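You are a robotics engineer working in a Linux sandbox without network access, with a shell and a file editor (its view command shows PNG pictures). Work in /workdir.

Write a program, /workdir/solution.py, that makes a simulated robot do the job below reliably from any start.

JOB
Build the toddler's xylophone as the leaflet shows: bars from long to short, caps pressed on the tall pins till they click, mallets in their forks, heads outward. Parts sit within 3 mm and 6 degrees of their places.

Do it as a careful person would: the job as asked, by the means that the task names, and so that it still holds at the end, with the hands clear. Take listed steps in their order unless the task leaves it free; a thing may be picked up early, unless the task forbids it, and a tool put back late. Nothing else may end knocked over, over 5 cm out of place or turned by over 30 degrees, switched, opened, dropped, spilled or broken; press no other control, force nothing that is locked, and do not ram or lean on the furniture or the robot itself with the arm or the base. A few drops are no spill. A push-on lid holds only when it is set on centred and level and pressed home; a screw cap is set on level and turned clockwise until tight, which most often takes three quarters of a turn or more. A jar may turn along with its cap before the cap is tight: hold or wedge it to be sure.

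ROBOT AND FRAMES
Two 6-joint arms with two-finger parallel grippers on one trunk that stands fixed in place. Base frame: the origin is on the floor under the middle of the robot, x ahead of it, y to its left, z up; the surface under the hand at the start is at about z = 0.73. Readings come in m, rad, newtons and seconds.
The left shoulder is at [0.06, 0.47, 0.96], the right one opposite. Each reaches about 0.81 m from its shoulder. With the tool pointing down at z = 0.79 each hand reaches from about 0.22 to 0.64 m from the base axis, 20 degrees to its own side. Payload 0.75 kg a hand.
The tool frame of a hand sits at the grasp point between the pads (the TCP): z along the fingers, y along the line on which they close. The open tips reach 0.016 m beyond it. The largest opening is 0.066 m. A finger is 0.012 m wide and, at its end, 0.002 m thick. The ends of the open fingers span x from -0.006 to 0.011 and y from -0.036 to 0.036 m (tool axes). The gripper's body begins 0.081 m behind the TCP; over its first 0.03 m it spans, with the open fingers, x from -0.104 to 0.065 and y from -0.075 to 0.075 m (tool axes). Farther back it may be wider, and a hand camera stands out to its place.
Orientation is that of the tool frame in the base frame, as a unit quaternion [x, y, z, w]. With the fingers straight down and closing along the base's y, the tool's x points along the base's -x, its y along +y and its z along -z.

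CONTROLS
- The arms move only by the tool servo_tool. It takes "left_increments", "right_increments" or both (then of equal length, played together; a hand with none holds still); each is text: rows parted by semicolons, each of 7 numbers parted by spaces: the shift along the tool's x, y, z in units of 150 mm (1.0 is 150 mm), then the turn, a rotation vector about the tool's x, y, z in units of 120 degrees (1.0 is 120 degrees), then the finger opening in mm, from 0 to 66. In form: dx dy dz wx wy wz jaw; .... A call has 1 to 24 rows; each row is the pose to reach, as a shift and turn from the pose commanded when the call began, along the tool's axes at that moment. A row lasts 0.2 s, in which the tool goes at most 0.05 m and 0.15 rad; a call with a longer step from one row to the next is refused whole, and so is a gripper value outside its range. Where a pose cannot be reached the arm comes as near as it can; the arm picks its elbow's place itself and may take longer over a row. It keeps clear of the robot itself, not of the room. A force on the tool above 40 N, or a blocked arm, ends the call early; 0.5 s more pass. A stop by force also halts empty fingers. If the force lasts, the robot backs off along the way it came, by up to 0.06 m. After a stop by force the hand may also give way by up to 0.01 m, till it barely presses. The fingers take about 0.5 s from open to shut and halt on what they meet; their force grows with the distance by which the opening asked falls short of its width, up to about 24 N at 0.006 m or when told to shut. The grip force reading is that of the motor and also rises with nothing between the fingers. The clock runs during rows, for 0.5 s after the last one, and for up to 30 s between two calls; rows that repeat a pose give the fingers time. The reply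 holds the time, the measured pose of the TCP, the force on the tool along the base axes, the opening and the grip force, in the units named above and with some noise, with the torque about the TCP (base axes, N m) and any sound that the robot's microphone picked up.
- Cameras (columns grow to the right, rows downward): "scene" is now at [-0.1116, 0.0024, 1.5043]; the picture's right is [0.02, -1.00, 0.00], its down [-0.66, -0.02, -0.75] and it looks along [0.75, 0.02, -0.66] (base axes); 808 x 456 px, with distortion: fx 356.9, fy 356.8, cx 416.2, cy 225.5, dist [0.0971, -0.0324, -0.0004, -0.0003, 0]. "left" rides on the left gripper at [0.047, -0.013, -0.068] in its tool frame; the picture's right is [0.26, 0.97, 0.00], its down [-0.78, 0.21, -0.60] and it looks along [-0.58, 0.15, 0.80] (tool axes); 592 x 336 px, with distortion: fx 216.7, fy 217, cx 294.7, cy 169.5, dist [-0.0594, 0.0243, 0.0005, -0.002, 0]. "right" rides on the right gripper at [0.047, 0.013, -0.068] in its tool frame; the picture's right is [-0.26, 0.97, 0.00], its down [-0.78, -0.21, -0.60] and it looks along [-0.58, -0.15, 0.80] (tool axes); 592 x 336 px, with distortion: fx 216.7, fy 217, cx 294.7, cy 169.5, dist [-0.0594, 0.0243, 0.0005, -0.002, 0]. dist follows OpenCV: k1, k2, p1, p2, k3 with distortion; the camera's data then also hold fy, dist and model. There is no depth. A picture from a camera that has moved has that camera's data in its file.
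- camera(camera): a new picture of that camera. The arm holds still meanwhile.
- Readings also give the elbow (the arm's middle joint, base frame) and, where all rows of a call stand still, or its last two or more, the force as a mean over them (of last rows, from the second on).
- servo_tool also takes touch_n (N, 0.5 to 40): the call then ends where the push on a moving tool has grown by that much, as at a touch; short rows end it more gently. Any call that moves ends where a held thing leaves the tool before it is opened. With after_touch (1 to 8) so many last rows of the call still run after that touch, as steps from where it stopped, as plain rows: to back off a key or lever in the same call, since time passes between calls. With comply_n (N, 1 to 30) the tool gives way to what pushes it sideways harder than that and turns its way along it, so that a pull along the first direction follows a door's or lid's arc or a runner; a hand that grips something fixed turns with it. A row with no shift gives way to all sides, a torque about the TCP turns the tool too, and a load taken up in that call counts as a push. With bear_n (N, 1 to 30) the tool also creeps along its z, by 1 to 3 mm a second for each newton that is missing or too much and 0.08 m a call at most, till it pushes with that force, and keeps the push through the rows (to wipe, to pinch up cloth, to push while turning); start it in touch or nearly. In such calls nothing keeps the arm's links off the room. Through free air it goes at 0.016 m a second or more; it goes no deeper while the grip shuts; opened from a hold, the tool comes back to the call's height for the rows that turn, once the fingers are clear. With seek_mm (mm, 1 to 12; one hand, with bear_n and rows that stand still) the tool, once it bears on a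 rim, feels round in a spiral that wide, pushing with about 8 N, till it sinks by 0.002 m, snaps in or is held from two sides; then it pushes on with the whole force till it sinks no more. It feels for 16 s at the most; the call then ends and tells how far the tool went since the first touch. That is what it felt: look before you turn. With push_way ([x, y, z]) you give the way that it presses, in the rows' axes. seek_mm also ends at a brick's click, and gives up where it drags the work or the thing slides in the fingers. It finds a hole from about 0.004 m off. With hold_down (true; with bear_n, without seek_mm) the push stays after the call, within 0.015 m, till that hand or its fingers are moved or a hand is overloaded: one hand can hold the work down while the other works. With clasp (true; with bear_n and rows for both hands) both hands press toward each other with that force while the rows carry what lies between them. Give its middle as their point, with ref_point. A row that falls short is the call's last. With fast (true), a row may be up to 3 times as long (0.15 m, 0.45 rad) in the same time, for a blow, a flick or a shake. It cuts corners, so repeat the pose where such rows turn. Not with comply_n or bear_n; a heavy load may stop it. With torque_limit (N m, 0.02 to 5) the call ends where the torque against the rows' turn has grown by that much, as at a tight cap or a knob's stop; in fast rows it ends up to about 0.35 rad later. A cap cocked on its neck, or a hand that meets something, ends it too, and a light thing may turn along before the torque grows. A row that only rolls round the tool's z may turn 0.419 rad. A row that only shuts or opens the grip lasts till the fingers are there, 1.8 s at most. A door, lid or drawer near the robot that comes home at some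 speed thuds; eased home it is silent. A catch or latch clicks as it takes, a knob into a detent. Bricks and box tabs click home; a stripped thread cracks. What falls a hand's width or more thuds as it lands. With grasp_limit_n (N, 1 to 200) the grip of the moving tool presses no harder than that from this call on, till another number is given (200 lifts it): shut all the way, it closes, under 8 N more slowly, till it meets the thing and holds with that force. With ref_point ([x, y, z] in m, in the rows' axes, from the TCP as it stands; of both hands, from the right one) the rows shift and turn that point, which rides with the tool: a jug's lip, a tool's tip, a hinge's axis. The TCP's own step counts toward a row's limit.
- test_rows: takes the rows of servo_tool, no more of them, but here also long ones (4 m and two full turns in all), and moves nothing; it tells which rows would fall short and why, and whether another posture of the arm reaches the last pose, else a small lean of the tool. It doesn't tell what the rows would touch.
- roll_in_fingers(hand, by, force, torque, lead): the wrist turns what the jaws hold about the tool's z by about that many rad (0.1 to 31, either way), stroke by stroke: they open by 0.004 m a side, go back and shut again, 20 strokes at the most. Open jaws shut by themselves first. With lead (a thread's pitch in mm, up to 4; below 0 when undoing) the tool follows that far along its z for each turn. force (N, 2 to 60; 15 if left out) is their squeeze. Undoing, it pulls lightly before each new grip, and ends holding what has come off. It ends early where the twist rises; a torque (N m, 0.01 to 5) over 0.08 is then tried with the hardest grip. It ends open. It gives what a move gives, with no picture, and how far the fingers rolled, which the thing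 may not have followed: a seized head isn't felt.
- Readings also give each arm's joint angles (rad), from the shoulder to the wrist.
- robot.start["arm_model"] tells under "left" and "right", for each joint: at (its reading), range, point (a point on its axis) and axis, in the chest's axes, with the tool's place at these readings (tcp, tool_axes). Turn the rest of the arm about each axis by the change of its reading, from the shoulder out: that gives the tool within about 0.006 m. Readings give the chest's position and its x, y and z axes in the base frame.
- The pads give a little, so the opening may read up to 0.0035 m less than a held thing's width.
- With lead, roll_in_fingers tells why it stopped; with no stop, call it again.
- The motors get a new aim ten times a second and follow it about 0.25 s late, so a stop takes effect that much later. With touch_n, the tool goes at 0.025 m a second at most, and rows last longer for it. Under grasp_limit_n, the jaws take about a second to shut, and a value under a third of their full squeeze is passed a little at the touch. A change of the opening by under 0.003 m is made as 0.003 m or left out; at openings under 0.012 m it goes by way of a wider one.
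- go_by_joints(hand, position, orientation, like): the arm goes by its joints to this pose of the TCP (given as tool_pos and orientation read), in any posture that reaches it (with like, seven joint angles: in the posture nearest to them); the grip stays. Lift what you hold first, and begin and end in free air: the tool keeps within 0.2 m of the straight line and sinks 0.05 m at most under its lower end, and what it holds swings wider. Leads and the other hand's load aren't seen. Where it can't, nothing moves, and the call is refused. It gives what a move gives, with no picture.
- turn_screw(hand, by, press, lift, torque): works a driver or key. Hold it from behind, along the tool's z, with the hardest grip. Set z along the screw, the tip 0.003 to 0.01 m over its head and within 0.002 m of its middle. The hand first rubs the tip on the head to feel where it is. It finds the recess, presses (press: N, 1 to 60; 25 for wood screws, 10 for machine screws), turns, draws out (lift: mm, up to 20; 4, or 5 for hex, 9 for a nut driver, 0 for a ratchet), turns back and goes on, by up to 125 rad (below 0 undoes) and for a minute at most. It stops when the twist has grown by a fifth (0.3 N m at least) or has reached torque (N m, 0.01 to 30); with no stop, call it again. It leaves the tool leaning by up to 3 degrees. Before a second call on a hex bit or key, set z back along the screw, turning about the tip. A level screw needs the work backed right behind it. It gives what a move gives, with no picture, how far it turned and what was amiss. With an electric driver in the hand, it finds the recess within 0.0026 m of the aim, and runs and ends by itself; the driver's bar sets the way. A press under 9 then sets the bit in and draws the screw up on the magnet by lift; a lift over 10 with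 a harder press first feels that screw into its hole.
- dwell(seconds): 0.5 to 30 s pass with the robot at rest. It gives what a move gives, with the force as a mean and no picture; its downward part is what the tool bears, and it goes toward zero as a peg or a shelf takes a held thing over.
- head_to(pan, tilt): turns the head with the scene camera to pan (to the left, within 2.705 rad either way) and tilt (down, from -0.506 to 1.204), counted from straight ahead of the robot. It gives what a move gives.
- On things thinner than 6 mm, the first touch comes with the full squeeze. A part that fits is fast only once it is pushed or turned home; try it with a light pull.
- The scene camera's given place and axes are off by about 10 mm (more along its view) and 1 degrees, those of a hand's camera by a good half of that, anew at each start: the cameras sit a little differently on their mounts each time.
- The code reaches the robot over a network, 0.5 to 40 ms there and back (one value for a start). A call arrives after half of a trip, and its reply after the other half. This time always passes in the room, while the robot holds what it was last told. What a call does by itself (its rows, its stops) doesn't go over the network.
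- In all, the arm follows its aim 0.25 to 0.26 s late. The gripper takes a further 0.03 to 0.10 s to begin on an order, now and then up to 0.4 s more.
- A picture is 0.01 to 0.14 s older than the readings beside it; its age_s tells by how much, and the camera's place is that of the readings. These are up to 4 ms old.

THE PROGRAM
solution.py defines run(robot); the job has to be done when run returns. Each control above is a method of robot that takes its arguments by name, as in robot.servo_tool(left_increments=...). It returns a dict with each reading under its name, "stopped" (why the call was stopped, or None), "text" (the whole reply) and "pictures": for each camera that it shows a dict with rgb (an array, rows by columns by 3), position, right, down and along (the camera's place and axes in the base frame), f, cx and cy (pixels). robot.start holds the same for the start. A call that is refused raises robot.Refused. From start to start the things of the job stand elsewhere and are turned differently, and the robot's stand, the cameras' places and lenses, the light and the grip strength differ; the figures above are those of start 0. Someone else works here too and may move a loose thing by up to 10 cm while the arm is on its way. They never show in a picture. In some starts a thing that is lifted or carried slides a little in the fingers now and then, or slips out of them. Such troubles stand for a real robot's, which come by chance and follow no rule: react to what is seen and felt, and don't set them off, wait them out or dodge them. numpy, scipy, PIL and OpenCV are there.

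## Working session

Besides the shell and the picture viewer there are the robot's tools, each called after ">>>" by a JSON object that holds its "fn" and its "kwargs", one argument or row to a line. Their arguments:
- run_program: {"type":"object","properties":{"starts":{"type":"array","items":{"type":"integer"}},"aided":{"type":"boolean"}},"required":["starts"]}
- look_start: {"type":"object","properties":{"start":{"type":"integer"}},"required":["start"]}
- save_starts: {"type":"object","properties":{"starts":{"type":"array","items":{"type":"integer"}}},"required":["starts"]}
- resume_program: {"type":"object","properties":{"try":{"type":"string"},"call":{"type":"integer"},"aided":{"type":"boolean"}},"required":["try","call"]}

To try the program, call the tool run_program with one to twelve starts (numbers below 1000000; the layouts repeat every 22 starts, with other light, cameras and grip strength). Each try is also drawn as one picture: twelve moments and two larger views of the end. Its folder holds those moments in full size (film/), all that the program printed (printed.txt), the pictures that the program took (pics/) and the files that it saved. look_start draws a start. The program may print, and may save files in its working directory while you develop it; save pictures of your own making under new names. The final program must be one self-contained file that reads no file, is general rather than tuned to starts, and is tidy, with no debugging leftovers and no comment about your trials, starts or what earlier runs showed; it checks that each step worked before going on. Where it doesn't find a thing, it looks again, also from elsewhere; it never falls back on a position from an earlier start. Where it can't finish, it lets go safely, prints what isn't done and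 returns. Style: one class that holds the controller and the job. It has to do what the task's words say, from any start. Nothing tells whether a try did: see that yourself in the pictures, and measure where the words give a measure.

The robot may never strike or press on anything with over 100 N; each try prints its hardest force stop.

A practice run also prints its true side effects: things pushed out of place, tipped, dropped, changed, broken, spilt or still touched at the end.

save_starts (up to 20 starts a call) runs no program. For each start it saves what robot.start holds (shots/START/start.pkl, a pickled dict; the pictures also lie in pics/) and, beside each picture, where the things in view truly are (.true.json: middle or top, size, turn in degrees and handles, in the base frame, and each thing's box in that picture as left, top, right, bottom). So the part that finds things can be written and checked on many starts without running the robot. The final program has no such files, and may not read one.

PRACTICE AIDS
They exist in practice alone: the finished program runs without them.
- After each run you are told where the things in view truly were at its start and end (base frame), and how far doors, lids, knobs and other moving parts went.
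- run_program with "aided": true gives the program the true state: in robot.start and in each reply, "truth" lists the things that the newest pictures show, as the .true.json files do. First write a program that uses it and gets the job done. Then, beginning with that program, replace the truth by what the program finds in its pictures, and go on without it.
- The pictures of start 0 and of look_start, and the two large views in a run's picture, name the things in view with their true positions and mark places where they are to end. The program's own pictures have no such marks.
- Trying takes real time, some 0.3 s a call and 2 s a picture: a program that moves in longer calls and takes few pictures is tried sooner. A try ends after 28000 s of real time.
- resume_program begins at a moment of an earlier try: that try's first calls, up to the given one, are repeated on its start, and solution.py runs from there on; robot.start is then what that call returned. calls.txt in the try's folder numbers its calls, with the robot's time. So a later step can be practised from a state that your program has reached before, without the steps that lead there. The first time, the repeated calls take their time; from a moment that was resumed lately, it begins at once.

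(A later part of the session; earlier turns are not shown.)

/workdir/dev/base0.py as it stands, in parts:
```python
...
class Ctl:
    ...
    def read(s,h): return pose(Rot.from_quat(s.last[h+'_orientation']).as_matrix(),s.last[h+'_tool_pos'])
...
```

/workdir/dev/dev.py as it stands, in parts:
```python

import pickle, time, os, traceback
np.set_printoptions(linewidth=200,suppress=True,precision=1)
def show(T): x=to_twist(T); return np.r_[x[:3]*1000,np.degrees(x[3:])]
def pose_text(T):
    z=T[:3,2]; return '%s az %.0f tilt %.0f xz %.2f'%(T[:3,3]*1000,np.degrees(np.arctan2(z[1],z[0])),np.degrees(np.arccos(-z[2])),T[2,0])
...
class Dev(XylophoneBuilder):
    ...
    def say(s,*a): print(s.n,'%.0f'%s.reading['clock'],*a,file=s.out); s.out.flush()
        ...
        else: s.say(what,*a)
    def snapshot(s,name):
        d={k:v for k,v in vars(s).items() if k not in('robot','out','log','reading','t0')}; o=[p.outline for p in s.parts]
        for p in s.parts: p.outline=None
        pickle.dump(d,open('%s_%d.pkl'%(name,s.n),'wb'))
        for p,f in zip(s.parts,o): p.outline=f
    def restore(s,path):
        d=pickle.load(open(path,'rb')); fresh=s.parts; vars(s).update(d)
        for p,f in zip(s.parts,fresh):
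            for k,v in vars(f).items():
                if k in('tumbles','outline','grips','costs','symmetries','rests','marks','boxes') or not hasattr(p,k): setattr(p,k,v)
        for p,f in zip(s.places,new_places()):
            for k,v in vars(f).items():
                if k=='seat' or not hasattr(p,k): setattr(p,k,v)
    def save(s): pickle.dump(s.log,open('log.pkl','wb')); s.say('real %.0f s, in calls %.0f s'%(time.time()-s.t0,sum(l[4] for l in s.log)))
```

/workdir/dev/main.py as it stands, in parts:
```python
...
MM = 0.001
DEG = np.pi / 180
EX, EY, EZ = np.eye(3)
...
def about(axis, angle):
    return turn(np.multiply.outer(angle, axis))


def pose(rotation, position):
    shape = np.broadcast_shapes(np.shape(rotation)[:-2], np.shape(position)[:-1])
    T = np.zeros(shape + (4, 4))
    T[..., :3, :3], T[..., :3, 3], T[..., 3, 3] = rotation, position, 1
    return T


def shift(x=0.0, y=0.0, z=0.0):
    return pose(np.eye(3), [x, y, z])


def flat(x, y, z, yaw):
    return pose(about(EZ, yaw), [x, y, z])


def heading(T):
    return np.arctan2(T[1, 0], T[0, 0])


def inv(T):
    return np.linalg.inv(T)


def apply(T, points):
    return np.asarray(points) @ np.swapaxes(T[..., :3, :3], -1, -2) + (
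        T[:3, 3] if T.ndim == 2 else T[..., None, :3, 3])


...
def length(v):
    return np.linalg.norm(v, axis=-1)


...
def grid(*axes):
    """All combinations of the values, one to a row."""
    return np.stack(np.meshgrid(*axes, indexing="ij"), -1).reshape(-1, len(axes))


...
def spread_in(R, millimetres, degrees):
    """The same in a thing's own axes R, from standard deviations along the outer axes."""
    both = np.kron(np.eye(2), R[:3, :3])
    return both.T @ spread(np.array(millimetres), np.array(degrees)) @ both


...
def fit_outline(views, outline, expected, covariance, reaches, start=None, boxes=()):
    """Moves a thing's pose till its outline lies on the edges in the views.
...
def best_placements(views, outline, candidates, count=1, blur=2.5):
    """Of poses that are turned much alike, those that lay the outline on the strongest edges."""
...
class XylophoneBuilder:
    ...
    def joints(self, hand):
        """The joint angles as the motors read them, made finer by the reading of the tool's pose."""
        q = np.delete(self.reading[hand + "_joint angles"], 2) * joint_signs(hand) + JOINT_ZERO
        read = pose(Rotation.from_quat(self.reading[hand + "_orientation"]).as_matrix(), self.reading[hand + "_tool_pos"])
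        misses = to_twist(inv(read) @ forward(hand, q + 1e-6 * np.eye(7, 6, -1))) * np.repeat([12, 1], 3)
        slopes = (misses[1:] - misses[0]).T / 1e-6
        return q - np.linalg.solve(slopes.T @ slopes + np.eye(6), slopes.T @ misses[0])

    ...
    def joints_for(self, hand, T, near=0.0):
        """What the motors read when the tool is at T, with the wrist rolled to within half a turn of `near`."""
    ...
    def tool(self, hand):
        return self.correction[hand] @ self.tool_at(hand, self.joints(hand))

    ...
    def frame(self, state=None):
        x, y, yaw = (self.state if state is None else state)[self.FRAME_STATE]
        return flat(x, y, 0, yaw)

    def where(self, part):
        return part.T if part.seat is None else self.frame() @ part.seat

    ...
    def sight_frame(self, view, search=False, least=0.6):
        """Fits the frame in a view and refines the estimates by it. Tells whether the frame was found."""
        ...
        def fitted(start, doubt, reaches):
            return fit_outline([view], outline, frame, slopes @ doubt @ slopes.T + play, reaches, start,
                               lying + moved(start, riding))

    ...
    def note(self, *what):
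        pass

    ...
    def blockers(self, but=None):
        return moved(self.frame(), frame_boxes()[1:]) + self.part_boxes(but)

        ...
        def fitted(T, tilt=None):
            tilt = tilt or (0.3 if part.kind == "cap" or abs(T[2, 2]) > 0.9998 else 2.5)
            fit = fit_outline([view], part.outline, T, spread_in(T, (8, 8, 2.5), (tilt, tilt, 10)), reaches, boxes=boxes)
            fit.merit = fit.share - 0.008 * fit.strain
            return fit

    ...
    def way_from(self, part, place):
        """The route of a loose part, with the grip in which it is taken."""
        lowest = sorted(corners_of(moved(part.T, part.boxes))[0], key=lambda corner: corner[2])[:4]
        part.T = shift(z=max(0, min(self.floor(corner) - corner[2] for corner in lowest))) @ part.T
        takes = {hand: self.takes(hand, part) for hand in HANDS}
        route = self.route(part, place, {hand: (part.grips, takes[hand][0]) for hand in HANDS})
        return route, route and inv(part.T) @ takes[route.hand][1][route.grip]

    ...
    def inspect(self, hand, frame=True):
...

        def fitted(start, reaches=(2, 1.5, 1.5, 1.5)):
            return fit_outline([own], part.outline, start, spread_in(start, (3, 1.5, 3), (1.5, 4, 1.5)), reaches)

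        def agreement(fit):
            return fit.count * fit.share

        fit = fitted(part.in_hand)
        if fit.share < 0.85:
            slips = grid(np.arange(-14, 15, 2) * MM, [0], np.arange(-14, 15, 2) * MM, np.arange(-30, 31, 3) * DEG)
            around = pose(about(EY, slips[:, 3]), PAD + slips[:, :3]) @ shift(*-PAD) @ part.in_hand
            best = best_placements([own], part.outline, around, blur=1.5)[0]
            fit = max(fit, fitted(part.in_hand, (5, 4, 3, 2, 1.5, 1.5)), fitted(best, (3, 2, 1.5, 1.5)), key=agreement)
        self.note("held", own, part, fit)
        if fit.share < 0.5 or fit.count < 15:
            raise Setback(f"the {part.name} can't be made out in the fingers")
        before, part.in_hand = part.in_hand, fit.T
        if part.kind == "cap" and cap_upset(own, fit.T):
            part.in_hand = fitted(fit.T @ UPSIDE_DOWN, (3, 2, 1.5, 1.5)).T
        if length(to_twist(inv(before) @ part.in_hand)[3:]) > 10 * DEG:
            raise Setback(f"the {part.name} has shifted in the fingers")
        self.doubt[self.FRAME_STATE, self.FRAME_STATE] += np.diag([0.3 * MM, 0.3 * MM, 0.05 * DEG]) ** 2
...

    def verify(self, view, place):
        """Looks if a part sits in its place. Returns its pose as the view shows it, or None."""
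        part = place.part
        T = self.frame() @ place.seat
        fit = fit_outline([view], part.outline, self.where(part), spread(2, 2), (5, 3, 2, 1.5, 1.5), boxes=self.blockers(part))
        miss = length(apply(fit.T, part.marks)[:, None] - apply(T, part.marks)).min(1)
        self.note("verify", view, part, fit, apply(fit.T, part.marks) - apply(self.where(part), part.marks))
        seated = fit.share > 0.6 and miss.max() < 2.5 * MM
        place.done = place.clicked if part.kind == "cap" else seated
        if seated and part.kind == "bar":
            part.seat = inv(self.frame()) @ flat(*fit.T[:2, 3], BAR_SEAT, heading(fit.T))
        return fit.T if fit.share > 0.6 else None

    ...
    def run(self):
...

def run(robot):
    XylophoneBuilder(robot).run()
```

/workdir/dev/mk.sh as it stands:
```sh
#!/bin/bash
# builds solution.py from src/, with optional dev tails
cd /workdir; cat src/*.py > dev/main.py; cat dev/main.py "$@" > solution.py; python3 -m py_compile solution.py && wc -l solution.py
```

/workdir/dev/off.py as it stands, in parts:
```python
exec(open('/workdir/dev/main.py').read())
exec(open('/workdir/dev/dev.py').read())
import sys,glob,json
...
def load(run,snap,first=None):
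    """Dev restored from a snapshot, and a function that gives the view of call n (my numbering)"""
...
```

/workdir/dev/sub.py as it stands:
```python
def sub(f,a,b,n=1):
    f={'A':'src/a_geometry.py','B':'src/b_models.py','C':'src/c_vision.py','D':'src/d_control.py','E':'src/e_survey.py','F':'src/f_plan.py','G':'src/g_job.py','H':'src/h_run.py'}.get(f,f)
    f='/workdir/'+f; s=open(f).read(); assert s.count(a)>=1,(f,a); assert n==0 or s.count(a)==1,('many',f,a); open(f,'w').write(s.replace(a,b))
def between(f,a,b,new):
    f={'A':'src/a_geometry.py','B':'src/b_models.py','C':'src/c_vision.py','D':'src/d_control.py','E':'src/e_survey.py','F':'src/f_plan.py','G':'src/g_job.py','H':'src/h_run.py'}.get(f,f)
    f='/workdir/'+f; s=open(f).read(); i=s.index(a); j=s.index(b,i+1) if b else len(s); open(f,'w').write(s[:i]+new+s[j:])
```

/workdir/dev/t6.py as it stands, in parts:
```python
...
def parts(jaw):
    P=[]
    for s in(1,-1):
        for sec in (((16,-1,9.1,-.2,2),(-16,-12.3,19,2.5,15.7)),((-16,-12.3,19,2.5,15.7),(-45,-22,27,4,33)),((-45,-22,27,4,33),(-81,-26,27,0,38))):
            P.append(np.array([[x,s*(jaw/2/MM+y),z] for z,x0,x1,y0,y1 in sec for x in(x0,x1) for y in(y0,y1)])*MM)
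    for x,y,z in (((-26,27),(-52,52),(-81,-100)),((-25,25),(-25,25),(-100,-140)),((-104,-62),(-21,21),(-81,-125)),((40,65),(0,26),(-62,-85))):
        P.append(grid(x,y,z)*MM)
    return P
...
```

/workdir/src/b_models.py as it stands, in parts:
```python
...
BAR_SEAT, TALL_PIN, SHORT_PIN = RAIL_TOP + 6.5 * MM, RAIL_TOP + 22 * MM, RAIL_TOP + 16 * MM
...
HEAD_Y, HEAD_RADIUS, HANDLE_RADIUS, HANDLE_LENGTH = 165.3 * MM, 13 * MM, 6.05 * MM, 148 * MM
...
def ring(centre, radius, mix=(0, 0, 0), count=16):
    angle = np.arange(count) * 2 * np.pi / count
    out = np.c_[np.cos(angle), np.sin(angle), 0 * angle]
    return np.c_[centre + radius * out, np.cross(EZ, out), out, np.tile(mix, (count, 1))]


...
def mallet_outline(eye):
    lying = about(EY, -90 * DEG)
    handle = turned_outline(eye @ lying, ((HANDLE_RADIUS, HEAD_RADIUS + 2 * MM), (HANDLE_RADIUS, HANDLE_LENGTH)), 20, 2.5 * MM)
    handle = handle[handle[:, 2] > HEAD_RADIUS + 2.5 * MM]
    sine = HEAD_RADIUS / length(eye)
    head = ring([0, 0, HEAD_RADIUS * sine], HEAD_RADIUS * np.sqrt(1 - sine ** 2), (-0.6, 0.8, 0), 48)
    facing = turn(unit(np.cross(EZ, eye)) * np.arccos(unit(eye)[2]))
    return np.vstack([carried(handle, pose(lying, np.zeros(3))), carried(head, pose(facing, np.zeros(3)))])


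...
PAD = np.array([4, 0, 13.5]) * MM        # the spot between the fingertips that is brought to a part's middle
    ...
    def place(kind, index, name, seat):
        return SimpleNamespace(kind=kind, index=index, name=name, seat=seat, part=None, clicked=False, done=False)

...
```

View /workdir/v/a.png

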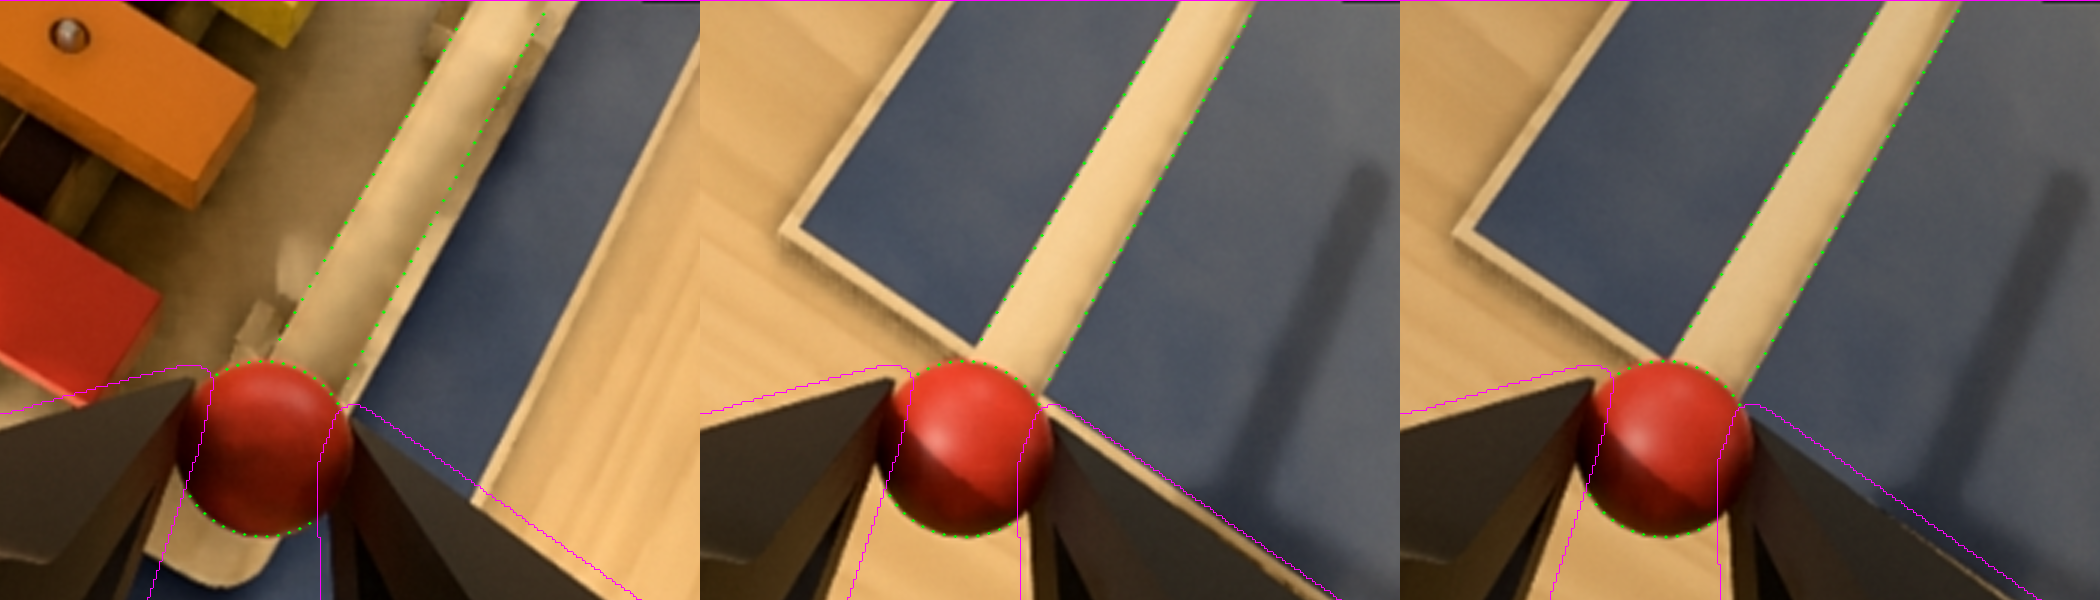

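```bash
cd /workdir && cat > dev/t25.py <<'E'
exec(open('/workdir/dev/off.py').read())
s,view=load('runs/020_start0','runs/020_start0/caps_614.pkl'); os.chdir('/tmp')
m=s.parts[16] if s.parts[16].T[1,3]>0 else s.parts[17]; print(show(m.T))
r,g=s.way_from(m,s.places[16]); print(pose_text(m.T@g), np.degrees(s.joints_for('left',m.T@g)))
for n in range(615,629):
    l=s.L[n-s.n0-1]
    if 'left_tool_pos' in l[2]: s.reading=l[2]; print(n,l[0],pose_text(s.tool('left')),np.degrees(s.joints('left')),np.degrees(l[3]['left']-s.joints('left')),'reach' in l[2]['text'])
v=view(623); T=fit_outline([v],mallet_outline,flat(.674,.129,.0155,np.pi/2),spread_in(np.eye(4),(5,5,.1),(.05,.05,3)),(5,3,2,1.5,1.5)).T
s.reading=s.L[625-s.n0-1][2]; H=inv(s.tool('left'))@T; print(H[:3,0]*57.3,H[:3,3]*1e3); H=inv(m.grips[r.grip]); print(H[:3,0]*57.3,H[:3,3]*1e3)
E
python3 dev/t25.py
```

```text
[678.7 135.5  12.9   3.4  -3.3  93.3]
[674.4 143.8  17.2] az -55 tilt 43 xz 0.65 [ -23.3   79.7   32.6  -35.5   36.1 -101.6]
615 servo_tool [356.2 353.  255.4] az 6 tilt 30 xz 0.50 [-34.5  -9.1 117.3  28.4  50.  130.5] [ 0.4 -0.3 -0.5  0.1 -0.4  0.6] False
616 servo_tool [661.2 160.1  71.3] az -55 tilt 43 xz 0.65 [ -22.3   68.4   44.5  -36.3   36.3 -100.6] [-11.8 -77.9  72.3  64.8  13.3 231.7] False
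618 servo_tool [667.3 139.4  47.5] az -61 tilt 45 xz 0.68 [-22.7  76.4  34.  -39.2  40.8 -98. ] [ 0.9 -9.  10.3  2.4 -4.9 -2.3] False
619 servo_tool [667.9 139.4  39. ] az -59 tilt 45 xz 0.68 [-22.9  76.8  35.  -40.2  38.5 -96.7] [-0.1 -1.9 -0.6  0.1  1.5  0. ] False
620 servo_tool [671.1 139.7  45.3] az -60 tilt 46 xz 0.68 [-22.6  76.9  33.6 -40.1  39.6 -97.1] [-0.4 -1.1  0.5 -0.6 -1.2  1.2] False
621 servo_tool [672.3 139.   46.8] az -59 tilt 46 xz 0.68 [-22.7  76.8  33.7 -40.   39.2 -97. ] [-0.2 -0.9 -0.4 -0.7 -0.1  0.9] False
622 servo_tool [670.1 137.5  43.6] az -59 tilt 45 xz 0.68 [-22.9  76.9  34.  -40.   39.  -97.1] [-0.1 -1.  -0.6 -0.7 -0.1  1. ] False
624 servo_tool [668.9 136.9  19.7] az -60 tilt 45 xz 0.68 [-22.9  79.9  32.7 -41.6  38.1 -95.3] [-0.1 -3.9  0.8  0.8  0.9 -0.7] False
625 servo_tool [669.6 136.3  20.7] az -60 tilt 46 xz 0.69 [-22.9  79.9  32.7 -42.1  37.9 -94.6] [-0.1 -0.9 -0.6 -0.3 -0.1  0.5] False
626 servo_tool [665.8 139.3  37.1] az -60 tilt 45 xz 0.68 [-22.9  77.   34.8 -39.9  39.3 -97.3] [-0.2  2.1 -2.7 -2.5 -1.6  3.3] False
627 servo_tool [434.9 135.1  71.4] az -72 tilt 42 xz 0.67 [-33.6  41.7  98.4 -75.6  25.8 -69.4] [ 10.6  32.5 -63.4  35.9  13.9 -27.9] False
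[-41.5 -17.5 -35.5] [ 2.1 -0.8  9.8]
[-40.5 -17.7 -36.5] [4.  0.  9.5]
```

```bash
cd /workdir && python3 - <<'E'
import sys; sys.path.insert(0,'dev')
from sub import *
sub('B','''    sine = HEAD_RADIUS / length(eye)
    head = ring([0, 0, HEAD_RADIUS * sine], HEAD_RADIUS * np.sqrt(1 - sine ** 2), (-0.6, 0.8, 0), 48)''','''    red = 0.98 * HEAD_RADIUS
    sine = red / length(eye)
    head = ring([0, 0, red * sine], red * np.sqrt(1 - sine ** 2), (-0.6, 0.8, 0), 48)''')
between('G','        def fitted(start, reaches=(2, 1.5, 1.5, 1.5)):','        self.note("held"','''        def fitted(start, reaches=(2, 1.5, 1.5, 1.5)):
            pitch = 1.5 if part.kind == "mallet" else 4
            return fit_outline([own], part.outline, start, spread_in(start, (3, 1.5, 3), (1.5, pitch, 1.5)), reaches)

        def agreement(fit):
            return fit.count * fit.share

        fit = fitted(part.in_hand)
        if fit.share < 0.85:
            fit = max(fit, fitted(part.in_hand, (5, 4, 3, 2, 1.5, 1.5)), key=agreement)
        if fit.share < 0.85:
            slips = grid(np.arange(-14, 15, 2) * MM, [0], np.arange(-14, 15, 2) * MM, np.arange(-30, 31, 3) * DEG)
            around = pose(about(EY, slips[:, 3]), PAD + slips[:, :3]) @ shift(*-PAD) @ part.in_hand
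            slipped = fitted(best_placements([own], part.outline, around, blur=1.5)[0], (3, 2, 1.5, 1.5))
            if slipped.share > max(0.65, fit.share + 0.1):
                fit = max(fit, slipped, key=agreement)
''')
between('G','    def verify(self, view, place):',None,'''    def verify(self, view, place):
        """Looks if a part sits in its place. Returns its pose as the view shows it, or None."""
        part, T = place.part, self.where(place.part)
        fit = fit_outline([view], part.outline, T, spread_in(T, (2, 2, 1), (0.7, 0.7, 2)), (5, 3, 2, 1.5, 1.5), boxes=self.blockers(part))
        misses = abs(apply(inv(self.frame()) @ fit.T, part.marks)[:, None] - apply(place.seat, part.marks)).min(1)
        self.note("verify", view, part, fit, misses)
        seated = fit.share > 0.6 and length(misses[:, :2]).max() < 2.5 * MM and misses[:, 2].max() < 3.5 * MM
        place.done = place.clicked if part.kind == "cap" else seated
        if seated and part.kind == "bar" and length(view.T[:3, 3] - T[:3, 3]) < 0.16:
            part.seat = inv(self.frame()) @ flat(*fit.T[:2, 3], BAR_SEAT, heading(fit.T))
        return fit.T if fit.share > 0.6 else None
''')
sub('G','''        misses = abs(apply(inv(self.frame()) @ fit.T, part.marks)[:, None] - apply(place.seat, part.marks)).min(1)
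''','''        marks = apply(inv(self.frame()) @ fit.T, part.marks)
        misses = min((abs(ends - apply(place.seat, part.marks)) for ends in (marks, marks[::-1])), key=np.max)
''')
E
dev/mk.sh; grep -h "press" runs/020_start0/o.txt | cut -c1-80
cat > dev/t26.py <<'E'
exec(open('/workdir/dev/off.py').read())
s,view=load('runs/020_start0','runs/020_start0/caps_614.pkl'); os.chdir('/tmp'); s.out=sys.stdout
m=s.parts[16] if s.parts[16].T[1,3]>0 else s.parts[17]; m.T=None; m.seat=s.places[16].seat; s.places[16].part=m
for n in (666,668,695,697,719,721,772):
    v=view(n); s.sight_frame(v); s.verify(v,s.places[16]); print(s.places[16].done)
for n,r in((772,range(4)),(775,range(4,8))):
    v=view(n); s.sight_frame(v)
    for k in r: s.verify(v,s.places[k])
E
python3 dev/t26.py | grep -v frame
```

```text
1787 solution.py
371 625 press 12 [2.4, -1.8, 12.8] 1.497164030343806
372 626 press 18 [1.5, -0.4, 17.6] 2.611479980816261
395 662 press 12 [2.6, -1.9, 11.3] 2.9324502484762913
396 663 press 18 [0.9, 0.9, 18.4] 3.2465671827121496
397 665 press 24 [3.1, -0.6, 21.2] 4.729483296002098
423 706 press 12 [2.5, -1.4, 14.5] 2.012787143501303
424 708 press 18 [6.6, -4.4, 15.8] 2.814503873445562
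490 830 press 12 [1.7, 2.2, 13.4] 1.6964506226872025
491 832 press 18 [-0.4, 2.2, 17.2] 2.1203625945340128
492 833 press 24 [4.9, 6.1, 19.7] 5.141504689815168
493 834 press 30 [6.5, 7.3, 26.8] 7.160252991982564
520 881 press 12 [1.7, 2.3, 12.1] 1.0897312704827924
521 882 press 18 [3.0, 2.6, 16.3] 2.1516817640620385
548 929 press 12 [0.6, 2.2, 10.3] 2.4723842559880307
549 930 press 18 [3.4, 4.4, 17.3] 3.7027096651600298
587 996 press 12 [1.5, 0.8, 11.9] 2.4170995251074774
588 997 press 18 [-1.5, 1.0, 18.8] 3.31969216392955
609 1031 press 12 [2.1, 2.2, 10.0] 3.083607035761972
610 1032 press 18 [4.8, 4.2, 16.3] 4.170155064617896
615 1208   verify mallet [0.6 0.1 1.2 0.8 0.1 0.6] 0.89 84
True
616 1214   verify mallet [0.9 0.  1.4 1.1 0.  1.3] 0.98 119
True
617 1264   verify mallet [0.7 0.  0.9 0.6 0.  0.5] 0.88 86
True
618 1269   verify mallet [1.  0.1 0.9 0.9 0.1 1. ] 0.94 80
True
619 1308   verify mallet [0.2 0.4 1.  0.2 0.4 1.2] 0.87 105
True
620 1314   verify mallet [0.3 0.9 1.5 0.2 0.9 1.4] 0.98 119
True
621 1442   verify mallet [0.5 0.4 1.6 0.6 0.4 1.2] 0.96 137
True
622 1442   verify red bar [0.4 0.5 0.4 0.4 1.4 1.2] 0.97 143
622 1442   verify orange bar [0.5 0.5 0.4 0.5 0.5 0.5] 1.00 141
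622 1442   verify yellow bar [0.4 0.5 0.4 0.4 0.1 0.7] 0.99 132
622 1442   verify green bar [0.7 0.2 0.1 0.7 0.  0. ] 0.99 90
623 1447   verify teal bar [1.  0.3 0.1 1.  0.7 0.2] 0.97 122
623 1447   verify blue bar [0.7 0.4 0.6 0.7 0.2 1. ] 1.00 111
623 1447   verify purple bar [0.9 0.8 0.2 0.9 0.6 0.1] 0.94 79
623 1447   verify pink bar [0.3 1.  0.4 0.3 2.3 0.6] 0.76 42
```

```bash
cd /workdir && python3 - <<'E'
import sys; sys.path.insert(0,'dev')
from sub import *
between('dev/dev.py','    def snapshot(s,name):','    def restore(s,path):','''    def snapshot(s,name):
        d={k:v for k,v in vars(s).items() if k not in('robot','out','log','reading','t0')}; K=('outline','grips','costs'); o=[[getattr(p,k) for k in K] for p in s.parts]
        for p in s.parts: p.outline=p.grips=p.costs=None
        os.makedirs('s',exist_ok=True); pickle.dump(d,open('s/%s_%d.pkl'%(name,s.n),'wb'))
        for p,f in zip(s.parts,o): p.outline,p.grips,p.costs=f
    def fill(s,place):
        s.snapshot('fill'); super().fill(place); s.say('DONE' if place.done else 'FAILED',place.name)
        s.fails=getattr(s,'fails',0)+(not place.done)
        if s.fails>=getattr(s,'most',2): raise ZeroDivisionError
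    def recover(s):
        s.say('SETBACK',sys.exc_info()[1]); super().recover(); s.snapshot('setback')
    def review(s): s.say('REVIEW'); super().review(); s.say('undone',[p.name for p in s.places if p.part and not p.done])
''')
sub('dev/dev.py','import pickle, time, os, traceback','import pickle, time, os, traceback, sys\n_print=print\ndef print(*a,**k):\n    if k or not os.path.exists("o.txt") or os.getcwd()=="/tmp": _print(*a,**k)')
open('dev/x9.py','w').write('''def run(robot):
    s=Dev(robot)
    try: s.run()
    except ZeroDivisionError: pass
    except Exception: s.say('EXC',traceback.format_exc()); _print('EXC')
    finally: s.save(); _print('undone',sum(not p.done for p in s.places))
''')
E
dev/mk.sh dev/dev.py dev/x9.py; df -h /workdir | tail -1; du -sh runs
```

```text
1859 solution.py
/dev/vda        252G  2.2G   79G   3% /
569M	runs
```

>>> {"fn": "run_program", "kwargs": {
  "starts": [1,2,4,5,7,11,12,21]
}}

```text
start 1: the program ran to its end; ended at 741 s after 395 calls; force stops 1, the hardest at 43 N; side effects: none; picture: runs/021_start1/film.png
truly, at the start (base frame, m): xylophone frame middle [0.521, -0.035, 0.766], turned -90.0 degrees; red tone bar middle [0.731, -0.337, 0.743], turned -30.0 degrees; orange tone bar middle [0.595, 0.2, 0.744], turned -93.0 degrees; yellow tone bar middle [0.552, 0.362, 0.744], turned 176.0 degrees; green tone bar middle [0.461, -0.377, 0.744], turned -77.0 degrees; teal tone bar middle [0.595, -0.27, 0.744], turned -88.0 degrees; blue tone bar middle [0.421, 0.349, 0.744], turned 99.0 degrees; purple tone bar middle [0.621, -0.513, 0.742], turned -167.0 degrees; pink tone bar middle [0.668, 0.266, 0.744], turned -95.0 degrees; xylophone mallet middle [0.676, 0.062, 0.755], turned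 90.0 degrees; xylophone mallet middle [0.675, -0.133, 0.755], turned -90.0 degrees; pin cap middle [0.704, 0.359, 0.746], turned -29.0 degrees; pin cap middle [0.415, -0.248, 0.746], turned -154.0 degrees; pin cap middle [0.4, 0.239, 0.746], turned 152.0 degrees; pin cap middle [0.505, -0.302, 0.746], turned 16.0 degrees; pin cap middle [0.474, 0.176, 0.746], turned 128.0 degrees
truly, at the end (base frame, m): xylophone frame middle [0.521, -0.036, 0.766], turned -90.0 degrees; red tone bar middle [0.351, -0.37, 0.749], turned 180.0 degrees; orange tone bar middle [0.55, 0.074, 0.778], turned -90.0 degrees; yellow tone bar middle [0.549, 0.03, 0.778], turned 90.0 degrees; green tone bar middle [0.549, -0.014, 0.778], turned 90.0 degrees; teal tone bar middle [0.55, -0.058, 0.778], turned -90.0 degrees; blue tone bar middle [0.55, -0.103, 0.778], turned 90.0 degrees; purple tone bar middle [0.55, -0.146, 0.778], turned -90.0 degrees; pink tone bar middle [0.55, -0.189, 0.778], turned -90.0 degrees; xylophone mallet middle [0.676, 0.062, 0.755], turned 90.0 degrees; xylophone mallet middle [0.676, -0.133, 0.755], turned -90.0 degrees; pin cap middle [0.704, 0.359, 0.746], turned -29.0 degrees; pin cap middle [0.415, -0.248, 0.746], turned -154.0 degrees; pin cap middle [0.4, 0.239, 0.746], turned 152.0 degrees; pin cap middle [0.505, -0.302, 0.746], turned 16.0 degrees; pin cap middle [0.474, 0.176, 0.746], turned 128.0 degrees
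undone 11

start 2: the program ran to its end; ended at 1066 s after 638 calls; force stops 1, the hardest at 40 N; side effects: none; picture: runs/021_start2/film.png
truly, at the start (base frame, m): xylophone frame middle [0.536, 0.014, 0.766], turned -89.0 degrees; red tone bar middle [0.595, -0.276, 0.744], turned -88.0 degrees; orange tone bar middle [0.595, 0.25, 0.744], turned -93.0 degrees; yellow tone bar middle [0.643, 0.408, 0.744], turned -86.0 degrees; green tone bar middle [0.595, -0.332, 0.744], turned -91.0 degrees; teal tone bar middle [0.595, -0.22, 0.744], turned -88.0 degrees; blue tone bar middle [0.641, 0.356, 0.744], turned -81.0 degrees; purple tone bar middle [0.578, -0.426, 0.744], turned -18.0 degrees; pink tone bar middle [0.459, 0.424, 0.744], turned -127.0 degrees; xylophone mallet middle [0.676, 0.112, 0.755], turned 90.0 degrees; xylophone mallet middle [0.676, -0.083, 0.755], turned -90.0 degrees; pin cap middle [0.733, 0.298, 0.737], turned 6.0 degrees; pin cap middle [0.463, -0.368, 0.746], turned -60.0 degrees; pin cap middle [0.506, 0.357, 0.746], turned -169.0 degrees; pin cap middle [0.476, -0.228, 0.746], turned 35.0 degrees; pin cap middle [0.395, 0.048, 0.746], turned 115.0 degrees
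truly, at the end (base frame, m): xylophone frame middle [0.536, 0.015, 0.766], turned -89.0 degrees; red tone bar middle [0.562, 0.168, 0.778], turned 90.0 degrees; orange tone bar middle [0.564, 0.124, 0.778], turned -89.0 degrees; yellow tone bar middle [0.564, 0.08, 0.778], turned -90.0 degrees; green tone bar middle [0.564, 0.037, 0.778], turned -90.0 degrees; teal tone bar middle [0.565, -0.008, 0.778], turned -89.0 degrees; blue tone bar middle [0.567, -0.052, 0.778], turned 91.0 degrees; purple tone bar middle [0.567, -0.096, 0.778], turned -89.0 degrees; pink tone bar middle [0.567, -0.14, 0.778], turned 91.0 degrees; xylophone mallet middle [0.456, 0.112, 0.769], turned 91.0 degrees; xylophone mallet middle [0.458, -0.086, 0.769], turned -89.0 degrees; pin cap middle [0.604, 0.081, 0.792], turned 1.0 degrees; pin cap middle [0.599, -0.095, 0.792], turned 89.0 degrees; pin cap middle [0.606, 0.125, 0.792], turned -84.0 degrees; pin cap middle [0.602, -0.007, 0.792], turned 81.0 degrees; pin cap middle [0.603, 0.037, 0.792], turned 83.0 degrees
undone 1

start 4: the program ran to its end; ended at 1786 s after 902 calls; force stops 0; side effects: none; picture: runs/021_start4/film.png
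truly, at the start (base frame, m): xylophone frame middle [0.521, -0.035, 0.766], turned -90.0 degrees; red tone bar middle [0.595, -0.326, 0.744], turned -88.0 degrees; orange tone bar middle [0.595, 0.2, 0.744], turned -93.0 degrees; yellow tone bar middle [0.714, 0.272, 0.744], turned -169.0 degrees; green tone bar middle [0.584, -0.425, 0.744], turned -48.0 degrees; teal tone bar middle [0.548, -0.515, 0.735], turned 87.0 degrees; blue tone bar middle [0.577, 0.42, 0.744], turned -91.0 degrees; purple tone bar middle [0.451, -0.453, 0.744], turned -107.0 degrees; pink tone bar middle [0.427, 0.246, 0.744], turned 117.0 degrees; xylophone mallet middle [0.676, 0.062, 0.755], turned 90.0 degrees; xylophone mallet middle [0.675, -0.133, 0.755], turned -90.0 degrees; pin cap middle [0.456, 0.32, 0.746], turned -161.0 degrees; pin cap middle [0.651, -0.277, 0.746], turned -178.0 degrees; pin cap middle [0.366, 0.124, 0.737], turned -39.0 degrees; pin cap middle [0.687, -0.454, 0.746], turned -161.0 degrees; pin cap middle [0.493, 0.355, 0.746], turned 71.0 degrees
truly, at the end (base frame, m): xylophone frame middle [0.522, -0.036, 0.766], turned -90.0 degrees; red tone bar middle [0.551, 0.118, 0.778], turned -90.0 degrees; orange tone bar middle [0.55, 0.075, 0.778], turned -90.0 degrees; yellow tone bar middle [0.55, 0.032, 0.778], turned -90.0 degrees; green tone bar middle [0.551, -0.014, 0.778], turned -90.0 degrees; teal tone bar middle [0.552, -0.058, 0.778], turned -91.0 degrees; blue tone bar middle [0.552, -0.1, 0.778], turned 90.0 degrees; purple tone bar middle [0.551, -0.146, 0.778], turned 90.0 degrees; pink tone bar middle [0.552, -0.19, 0.778], turned 90.0 degrees; xylophone mallet middle [0.442, 0.062, 0.769], turned 90.0 degrees; xylophone mallet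 middle [0.444, -0.133, 0.769], turned -90.0 degrees; pin cap middle [0.59, 0.031, 0.792], turned 47.0 degrees; pin cap middle [0.587, -0.057, 0.792], turned -157.0 degrees; pin cap middle [0.589, -0.013, 0.792], turned -44.0 degrees; pin cap middle [0.583, -0.189, 0.792], turned 166.0 degrees; pin cap middle [0.595, 0.119, 0.792], turned -173.0 degrees
undone 1

start 5: the program ran to its end; ended at 1116 s after 657 calls; force stops 0; side effects: none; picture: runs/021_start5/film.png
truly, at the start (base frame, m): xylophone frame middle [0.521, -0.035, 0.766], turned -90.0 degrees; red tone bar middle [0.531, -0.504, 0.742], turned 100.0 degrees; orange tone bar middle [0.595, 0.2, 0.744], turned -93.0 degrees; yellow tone bar middle [0.535, 0.378, 0.744], turned -97.0 degrees; green tone bar middle [0.694, -0.352, 0.744], turned 120.0 degrees; teal tone bar middle [0.595, -0.27, 0.744], turned -88.0 degrees; blue tone bar middle [0.698, 0.353, 0.744], turned -169.0 degrees; purple tone bar middle [0.555, -0.442, 0.744], turned 96.0 degrees; pink tone bar middle [0.595, 0.256, 0.744], turned -91.0 degrees; xylophone mallet middle [0.676, 0.063, 0.755], turned 90.0 degrees; xylophone mallet middle [0.676, -0.133, 0.755], turned -90.0 degrees; pin cap middle [0.404, 0.341, 0.746], turned 84.0 degrees; pin cap middle [0.399, -0.422, 0.746], turned 65.0 degrees; pin cap middle [0.388, 0.088, 0.746], turned -60.0 degrees; pin cap middle [0.5, -0.249, 0.746], turned -1.0 degrees; pin cap middle [0.438, 0.325, 0.746], turned 4.0 degrees
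truly, at the end (base frame, m): xylophone frame middle [0.521, -0.035, 0.766], turned -90.0 degrees; red tone bar middle [0.55, 0.118, 0.778], turned -90.0 degrees; orange tone bar middle [0.55, 0.074, 0.778], turned -90.0 degrees; yellow tone bar middle [0.55, 0.031, 0.778], turned 90.0 degrees; green tone bar middle [0.551, -0.013, 0.778], turned 90.0 degrees; teal tone bar middle [0.55, -0.058, 0.778], turned -90.0 degrees; blue tone bar middle [0.551, -0.102, 0.778], turned -90.0 degrees; purple tone bar middle [0.55, -0.145, 0.778], turned -90.0 degrees; pink tone bar middle [0.55, -0.19, 0.778], turned -90.0 degrees; xylophone mallet middle [0.441, 0.063, 0.769], turned 90.0 degrees; xylophone mallet middle [0.443, -0.135, 0.769], turned -90.0 degrees; pin cap middle [0.594, 0.119, 0.792], turned -93.0 degrees; pin cap middle [0.582, -0.189, 0.792], turned -172.0 degrees; pin cap middle [0.589, 0.031, 0.792], turned -133.0 degrees; pin cap middle [0.586, -0.057, 0.792], turned -15.0 degrees; pin cap middle [0.591, 0.075, 0.792], turned -117.0 degrees
undone 0

start 7: the program ran to its end; ended at 1178 s after 665 calls; force stops 0; side effects: none; picture: runs/021_start7/film.png
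truly, at the start (base frame, m): xylophone frame middle [0.521, -0.035, 0.766], turned -90.0 degrees; red tone bar middle [0.381, -0.406, 0.744], turned -146.0 degrees; orange tone bar middle [0.572, 0.292, 0.744], turned -75.0 degrees; yellow tone bar middle [0.652, 0.41, 0.744], turned 73.0 degrees; green tone bar middle [0.631, -0.328, 0.744], turned 14.0 degrees; teal tone bar middle [0.729, -0.335, 0.743], turned -21.0 degrees; blue tone bar middle [0.735, 0.288, 0.743], turned 56.0 degrees; purple tone bar middle [0.64, -0.502, 0.744], turned 9.0 degrees; pink tone bar middle [0.423, 0.332, 0.744], turned 132.0 degrees; xylophone mallet middle [0.676, 0.062, 0.755], turned 90.0 degrees; xylophone mallet middle [0.675, -0.133, 0.755], turned -90.0 degrees; pin cap middle [0.369, 0.078, 0.737], turned 18.0 degrees; pin cap middle [0.513, -0.329, 0.746], turned 60.0 degrees; pin cap middle [0.506, 0.416, 0.746], turned -116.0 degrees; pin cap middle [0.431, -0.311, 0.746], turned 0.0 degrees; pin cap middle [0.537, 0.203, 0.746], turned -81.0 degrees
truly, at the end (base frame, m): xylophone frame middle [0.521, -0.035, 0.766], turned -90.0 degrees; red tone bar middle [0.55, 0.118, 0.778], turned 90.0 degrees; orange tone bar middle [0.55, 0.074, 0.778], turned -90.0 degrees; yellow tone bar middle [0.549, 0.03, 0.778], turned 90.0 degrees; green tone bar middle [0.549, -0.014, 0.778], turned 90.0 degrees; teal tone bar middle [0.55, -0.058, 0.778], turned -91.0 degrees; blue tone bar middle [0.55, -0.101, 0.778], turned 90.0 degrees; purple tone bar middle [0.551, -0.145, 0.778], turned 90.0 degrees; pink tone bar middle [0.55, -0.19, 0.778], turned 90.0 degrees; xylophone mallet middle [0.442, 0.061, 0.769], turned 90.0 degrees; xylophone mallet middle [0.441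, -0.133, 0.769], turned -90.0 degrees; pin cap middle [0.588, -0.013, 0.792], turned -171.0 degrees; pin cap middle [0.582, -0.145, 0.792], turned 97.0 degrees; pin cap middle [0.594, 0.119, 0.792], turned 15.0 degrees; pin cap middle [0.584, -0.101, 0.792], turned 41.0 degrees; pin cap middle [0.589, 0.031, 0.792], turned -41.0 degrees
undone 1

start 11: the program ran to its end; ended at 1252 s after 750 calls; force stops 0; side effects: none; picture: runs/021_start11/film.png
truly, at the start (base frame, m): xylophone frame middle [0.521, 0.015, 0.766], turned -90.0 degrees; red tone bar middle [0.595, -0.276, 0.744], turned -88.0 degrees; orange tone bar middle [0.595, 0.25, 0.744], turned -93.0 degrees; yellow tone bar middle [0.563, 0.448, 0.744], turned -90.0 degrees; green tone bar middle [0.593, -0.44, 0.744], turned -89.0 degrees; teal tone bar middle [0.595, -0.22, 0.744], turned -88.0 degrees; blue tone bar middle [0.595, 0.362, 0.744], turned -93.0 degrees; purple tone bar middle [0.451, -0.383, 0.744], turned 45.0 degrees; pink tone bar middle [0.595, 0.306, 0.744], turned -91.0 degrees; xylophone mallet middle [0.676, 0.113, 0.755], turned 90.0 degrees; xylophone mallet middle [0.676, -0.083, 0.755], turned -90.0 degrees; pin cap middle [0.444, 0.334, 0.746], turned 162.0 degrees; pin cap middle [0.338, -0.369, 0.738], turned 114.0 degrees; pin cap middle [0.471, 0.403, 0.746], turned 8.0 degrees; pin cap middle [0.562, -0.392, 0.746], turned -19.0 degrees; pin cap middle [0.468, 0.285, 0.746], turned 81.0 degrees
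truly, at the end (base frame, m): xylophone frame middle [0.52, 0.015, 0.766], turned -90.0 degrees; red tone bar middle [0.549, 0.169, 0.778], turned -90.0 degrees; orange tone bar middle [0.548, 0.124, 0.778], turned -90.0 degrees; yellow tone bar middle [0.549, 0.08, 0.778], turned 90.0 degrees; green tone bar middle [0.548, 0.036, 0.778], turned 90.0 degrees; teal tone bar middle [0.548, -0.007, 0.778], turned -89.0 degrees; blue tone bar middle [0.55, -0.051, 0.778], turned -90.0 degrees; purple tone bar middle [0.55, -0.096, 0.778], turned -90.0 degrees; pink tone bar middle [0.549, -0.139, 0.778], turned -90.0 degrees; xylophone mallet middle [0.441, 0.111, 0.769], turned 90.0 degrees; xylophone mallet middle [0.441, -0.084, 0.769], turned -90.0 degrees; pin cap middle [0.591, 0.125, 0.792], turned -95.0 degrees; pin cap middle [0.583, -0.051, 0.792], turned 78.0 degrees; pin cap middle [0.593, 0.169, 0.792], turned -178.0 degrees; pin cap middle [0.582, -0.095, 0.793], turned -124.0 degrees; pin cap middle [0.588, 0.081, 0.792], turned 142.0 degrees
undone 0

start 12: the program ran to its end; ended at 1159 s after 689 calls; force stops 0; side effects: none; picture: runs/021_start12/film.png
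truly, at the start (base frame, m): xylophone frame middle [0.521, -0.035, 0.766], turned -90.0 degrees; red tone bar middle [0.595, -0.326, 0.744], turned -88.0 degrees; orange tone bar middle [0.595, 0.2, 0.744], turned -93.0 degrees; yellow tone bar middle [0.539, 0.374, 0.744], turned 178.0 degrees; green tone bar middle [0.441, -0.434, 0.744], turned -174.0 degrees; teal tone bar middle [0.595, -0.27, 0.744], turned -88.0 degrees; blue tone bar middle [0.711, 0.319, 0.744], turned 17.0 degrees; purple tone bar middle [0.561, -0.496, 0.744], turned -171.0 degrees; pink tone bar middle [0.618, 0.291, 0.744], turned -12.0 degrees; xylophone mallet middle [0.676, 0.062, 0.755], turned 90.0 degrees; xylophone mallet middle [0.675, -0.133, 0.755], turned -90.0 degrees; pin cap middle [0.347, 0.031, 0.737], turned 55.0 degrees; pin cap middle [0.709, -0.362, 0.746], turned 4.0 degrees; pin cap middle [0.49, 0.214, 0.746], turned -155.0 degrees; pin cap middle [0.626, -0.479, 0.746], turned -161.0 degrees; pin cap middle [0.389, 0.0, 0.746], turned 91.0 degrees
truly, at the end (base frame, m): xylophone frame middle [0.521, -0.035, 0.766], turned -90.0 degrees; red tone bar middle [0.55, 0.118, 0.778], turned -90.0 degrees; orange tone bar middle [0.549, 0.074, 0.778], turned -90.0 degrees; yellow tone bar middle [0.55, 0.03, 0.778], turned 90.0 degrees; green tone bar middle [0.549, -0.014, 0.778], turned 91.0 degrees; teal tone bar middle [0.551, -0.058, 0.778], turned -90.0 degrees; blue tone bar middle [0.551, -0.102, 0.778], turned -90.0 degrees; purple tone bar middle [0.55, -0.146, 0.778], turned -90.0 degrees; pink tone bar middle [0.549, -0.19, 0.778], turned 90.0 degrees; xylophone mallet middle [0.442, 0.063, 0.769], turned 90.0 degrees; xylophone mallet middle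 [0.442, -0.133, 0.769], turned -90.0 degrees; pin cap middle [0.589, 0.031, 0.792], turned -174.0 degrees; pin cap middle [0.582, -0.145, 0.792], turned 9.0 degrees; pin cap middle [0.592, 0.075, 0.792], turned -48.0 degrees; pin cap middle [0.588, -0.013, 0.792], turned 127.0 degrees; pin cap middle [0.586, -0.057, 0.792], turned 126.0 degrees
undone 2

start 21: the program ran to its end; ended at 1419 s after 816 calls; force stops 0; side effects: none; picture: runs/021_start21/film.png
truly, at the start (base frame, m): xylophone frame middle [0.521, -0.035, 0.766], turned -90.0 degrees; red tone bar middle [0.693, -0.457, 0.744], turned -62.0 degrees; orange tone bar middle [0.726, 0.305, 0.743], turned -172.0 degrees; yellow tone bar middle [0.561, 0.199, 0.744], turned 96.0 degrees; green tone bar middle [0.595, -0.382, 0.744], turned -91.0 degrees; teal tone bar middle [0.595, -0.27, 0.744], turned -88.0 degrees; blue tone bar middle [0.619, 0.372, 0.744], turned -79.0 degrees; purple tone bar middle [0.495, -0.49, 0.744], turned 148.0 degrees; pink tone bar middle [0.595, 0.256, 0.744], turned -91.0 degrees; xylophone mallet middle [0.676, 0.062, 0.755], turned 90.0 degrees; xylophone mallet middle [0.675, -0.133, 0.755], turned -90.0 degrees; pin cap middle [0.37, 0.103, 0.737], turned 143.0 degrees; pin cap middle [0.397, -0.359, 0.746], turned -90.0 degrees; pin cap middle [0.369, 0.047, 0.737], turned -148.0 degrees; pin cap middle [0.44, -0.278, 0.746], turned 139.0 degrees; pin cap middle [0.396, 0.236, 0.746], turned -90.0 degrees
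truly, at the end (base frame, m): xylophone frame middle [0.519, -0.035, 0.766], turned -90.0 degrees; red tone bar middle [0.546, 0.118, 0.778], turned -90.0 degrees; orange tone bar middle [0.548, 0.075, 0.778], turned -90.0 degrees; yellow tone bar middle [0.547, 0.031, 0.778], turned 89.0 degrees; green tone bar middle [0.548, -0.014, 0.778], turned -90.0 degrees; teal tone bar middle [0.548, -0.058, 0.778], turned -89.0 degrees; blue tone bar middle [0.548, -0.101, 0.778], turned -90.0 degrees; purple tone bar middle [0.548, -0.145, 0.778], turned 90.0 degrees; pink tone bar middle [0.548, -0.189, 0.778], turned -90.0 degrees; xylophone mallet middle [0.439, 0.064, 0.769], turned 90.0 degrees; xylophone mallet middle [0.44, -0.133, 0.769], turned -90.0 degrees; pin cap middle [0.586, 0.031, 0.792], turned 113.0 degrees; pin cap middle [0.58, -0.145, 0.792], turned 2.0 degrees; pin cap middle [0.586, -0.013, 0.792], turned -134.0 degrees; pin cap middle [0.584, -0.057, 0.792], turned 47.0 degrees; pin cap middle [0.589, 0.075, 0.792], turned -37.0 degrees
undone 1
```

```bash
cd /workdir; for s in 1 2 4 5 7 11 12 21; do echo "== $s"; grep "SETBACK\|FAILED\|STOPPED\|undone\|EXC\|real\|thud\|pop" runs/021_start$s/o.txt | cut -c1-130 | head -24; done
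```

```text
== 1
62 113 SETBACK the red bar isn't as it was
72 133 SETBACK no hand can take the red bar there
76 142 SETBACK the red bar isn't as it was
79 147 SETBACK the red bar isn't as it was
84 161 SETBACK no hand can take the red bar there
86 164 SETBACK no hand can take the red bar there
89 173 SETBACK no hand can take the red bar there
91 177 SETBACK no hand can take the red bar there
93 181 SETBACK no hand can take the red bar there
95 185 SETBACK no hand can take the red bar there
98 194 SETBACK no hand can take the red bar there
101 202 SETBACK no hand can take the red bar there
104 211 SETBACK no hand can take the red bar there
106 216 SETBACK no hand can take the red bar there
119 242 STOPPED servo_tool stopped in row 2 (right hand): the force on the tool passed its limit at 43 N (the readings are from af
119 242 SETBACK a move was cut short: stopped in row 2 (right hand): the force on the tool passed its limit at 43 N (the readings 
123 250 SETBACK no hand can take the red bar there
126 258 SETBACK no hand can take the red bar there
129 267 SETBACK no hand can take the red bar there
129 267 FAILED the red bar
344 608 undone []
346 611 SETBACK no hand can take the red bar there
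348 615 SETBACK no hand can take the red bar there
351 624 SETBACK no hand can take the red bar there
== 2
41 73 SETBACK the red bar isn't as it was
44 77 SETBACK the red bar isn't as it was
297 500 undone []
542 898 STOPPED servo_tool stopped in row 2 (right hand): the force on the tool passed its limit at 40 N (the readings are from af
542 898 SETBACK a move was cut short: stopped in row 2 (right hand): the force on the tool passed its limit at 40 N (the readings 
568 943 undone []
621 1041 undone ['the right mallet']
629 1052 undone ['the right mallet']
637 1064 undone ['the right mallet']
638 1066 real 1158 s, in calls 1081 s
== 4
169 292 SETBACK no hand can take the teal bar there
171 296 SETBACK no hand can take the teal bar there
358 618 undone []
572 961 undone ['the pink bar']
612 1038 SETBACK the frame isn't where it was
618 1056 SETBACK the frame isn't where it was
624 1074 SETBACK the frame isn't where it was
651 1136 SETBACK the frame isn't where it was
659 1155 SETBACK the frame isn't where it was
673 1186 SETBACK the frame isn't where it was
714 1278 SETBACK the frame isn't where it was
728 1306 SETBACK the mallet isn't as it was
743 1333 SETBACK the frame isn't where it was
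749 1350 SETBACK the frame isn't where it was
755 1366 SETBACK the frame isn't where it was
760 1386 FAILED the right mallet
766 1395 undone ['the pink bar']
780 1429 SETBACK the frame isn't where it was
786 1445 SETBACK the frame isn't where it was
792 1462 SETBACK the frame isn't where it was
809 1528 SETBACK the frame isn't where it was
813 1535 SETBACK the frame isn't where it was
817 1542 SETBACK the frame isn't where it was
821 1578 SETBACK the frame isn't where it was
== 5
350 599 undone []
593 997 undone []
656 1114 undone []
657 1116 real 1180 s, in calls 1105 s
== 7
52 91 STOPPED servo_tool stopped in row 5 (right hand): the held thing left the tool; the commanded pose is now the measured one
52 91 SETBACK a move was cut short: stopped in row 5 (right hand): the held thing left the tool; the commanded pose is now the mea
320 541 undone []
576 986 undone ['the pink bar']
614 1060 SETBACK the frame isn't where it was
620 1078 SETBACK the frame isn't where it was
626 1096 SETBACK the frame isn't where it was
664 1175 undone ['the pink bar']
665 1178 real 1273 s, in calls 1187 s
== 11
85 139 SETBACK the orange bar isn't as it was
315 511 undone []
593 950 STOPPED servo_tool stopped in row 8 (right hand): the held thing left the tool; the commanded pose is now the measured one
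593 950 SETBACK a move was cut short: stopped in row 8 (right hand): the held thing left the tool; the commanded pose is now the m
659 1061 undone []
703 1146 SETBACK the frame isn't where it was
709 1164 SETBACK the frame isn't where it was
717 1186 SETBACK the frame isn't where it was
749 1250 undone []
750 1252 real 1351 s, in calls 1273 s
== 12
282 462 undone ['the pink bar']
290 473 undone ['the pink bar']
298 484 undone ['the pink bar']
554 865 undone ['the pink bar']
560 874 undone ['the pink bar']
566 884 undone ['the pink bar']
606 961 SETBACK the frame isn't where it was
612 980 SETBACK the frame isn't where it was
618 998 SETBACK the frame isn't where it was
643 1058 SETBACK the frame isn't where it was
649 1074 SETBACK the frame isn't where it was
655 1090 SETBACK the frame isn't where it was
688 1156 undone ['the pink bar']
689 1158 real 1259 s, in calls 1151 s
== 21
102 181 SETBACK the orange bar isn't in the grip
125 226 SETBACK the orange bar isn't as it was
140 254 SETBACK the orange bar isn't as it was
393 674 undone ['the pink bar']
401 686 undone []
734 1237 undone ['the pink bar']
770 1308 SETBACK the frame isn't where it was
776 1326 SETBACK the frame isn't where it was
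782 1345 SETBACK the frame isn't where it was
815 1416 undone ['the pink bar']
816 1419 real 1499 s, in calls 1394 s
```

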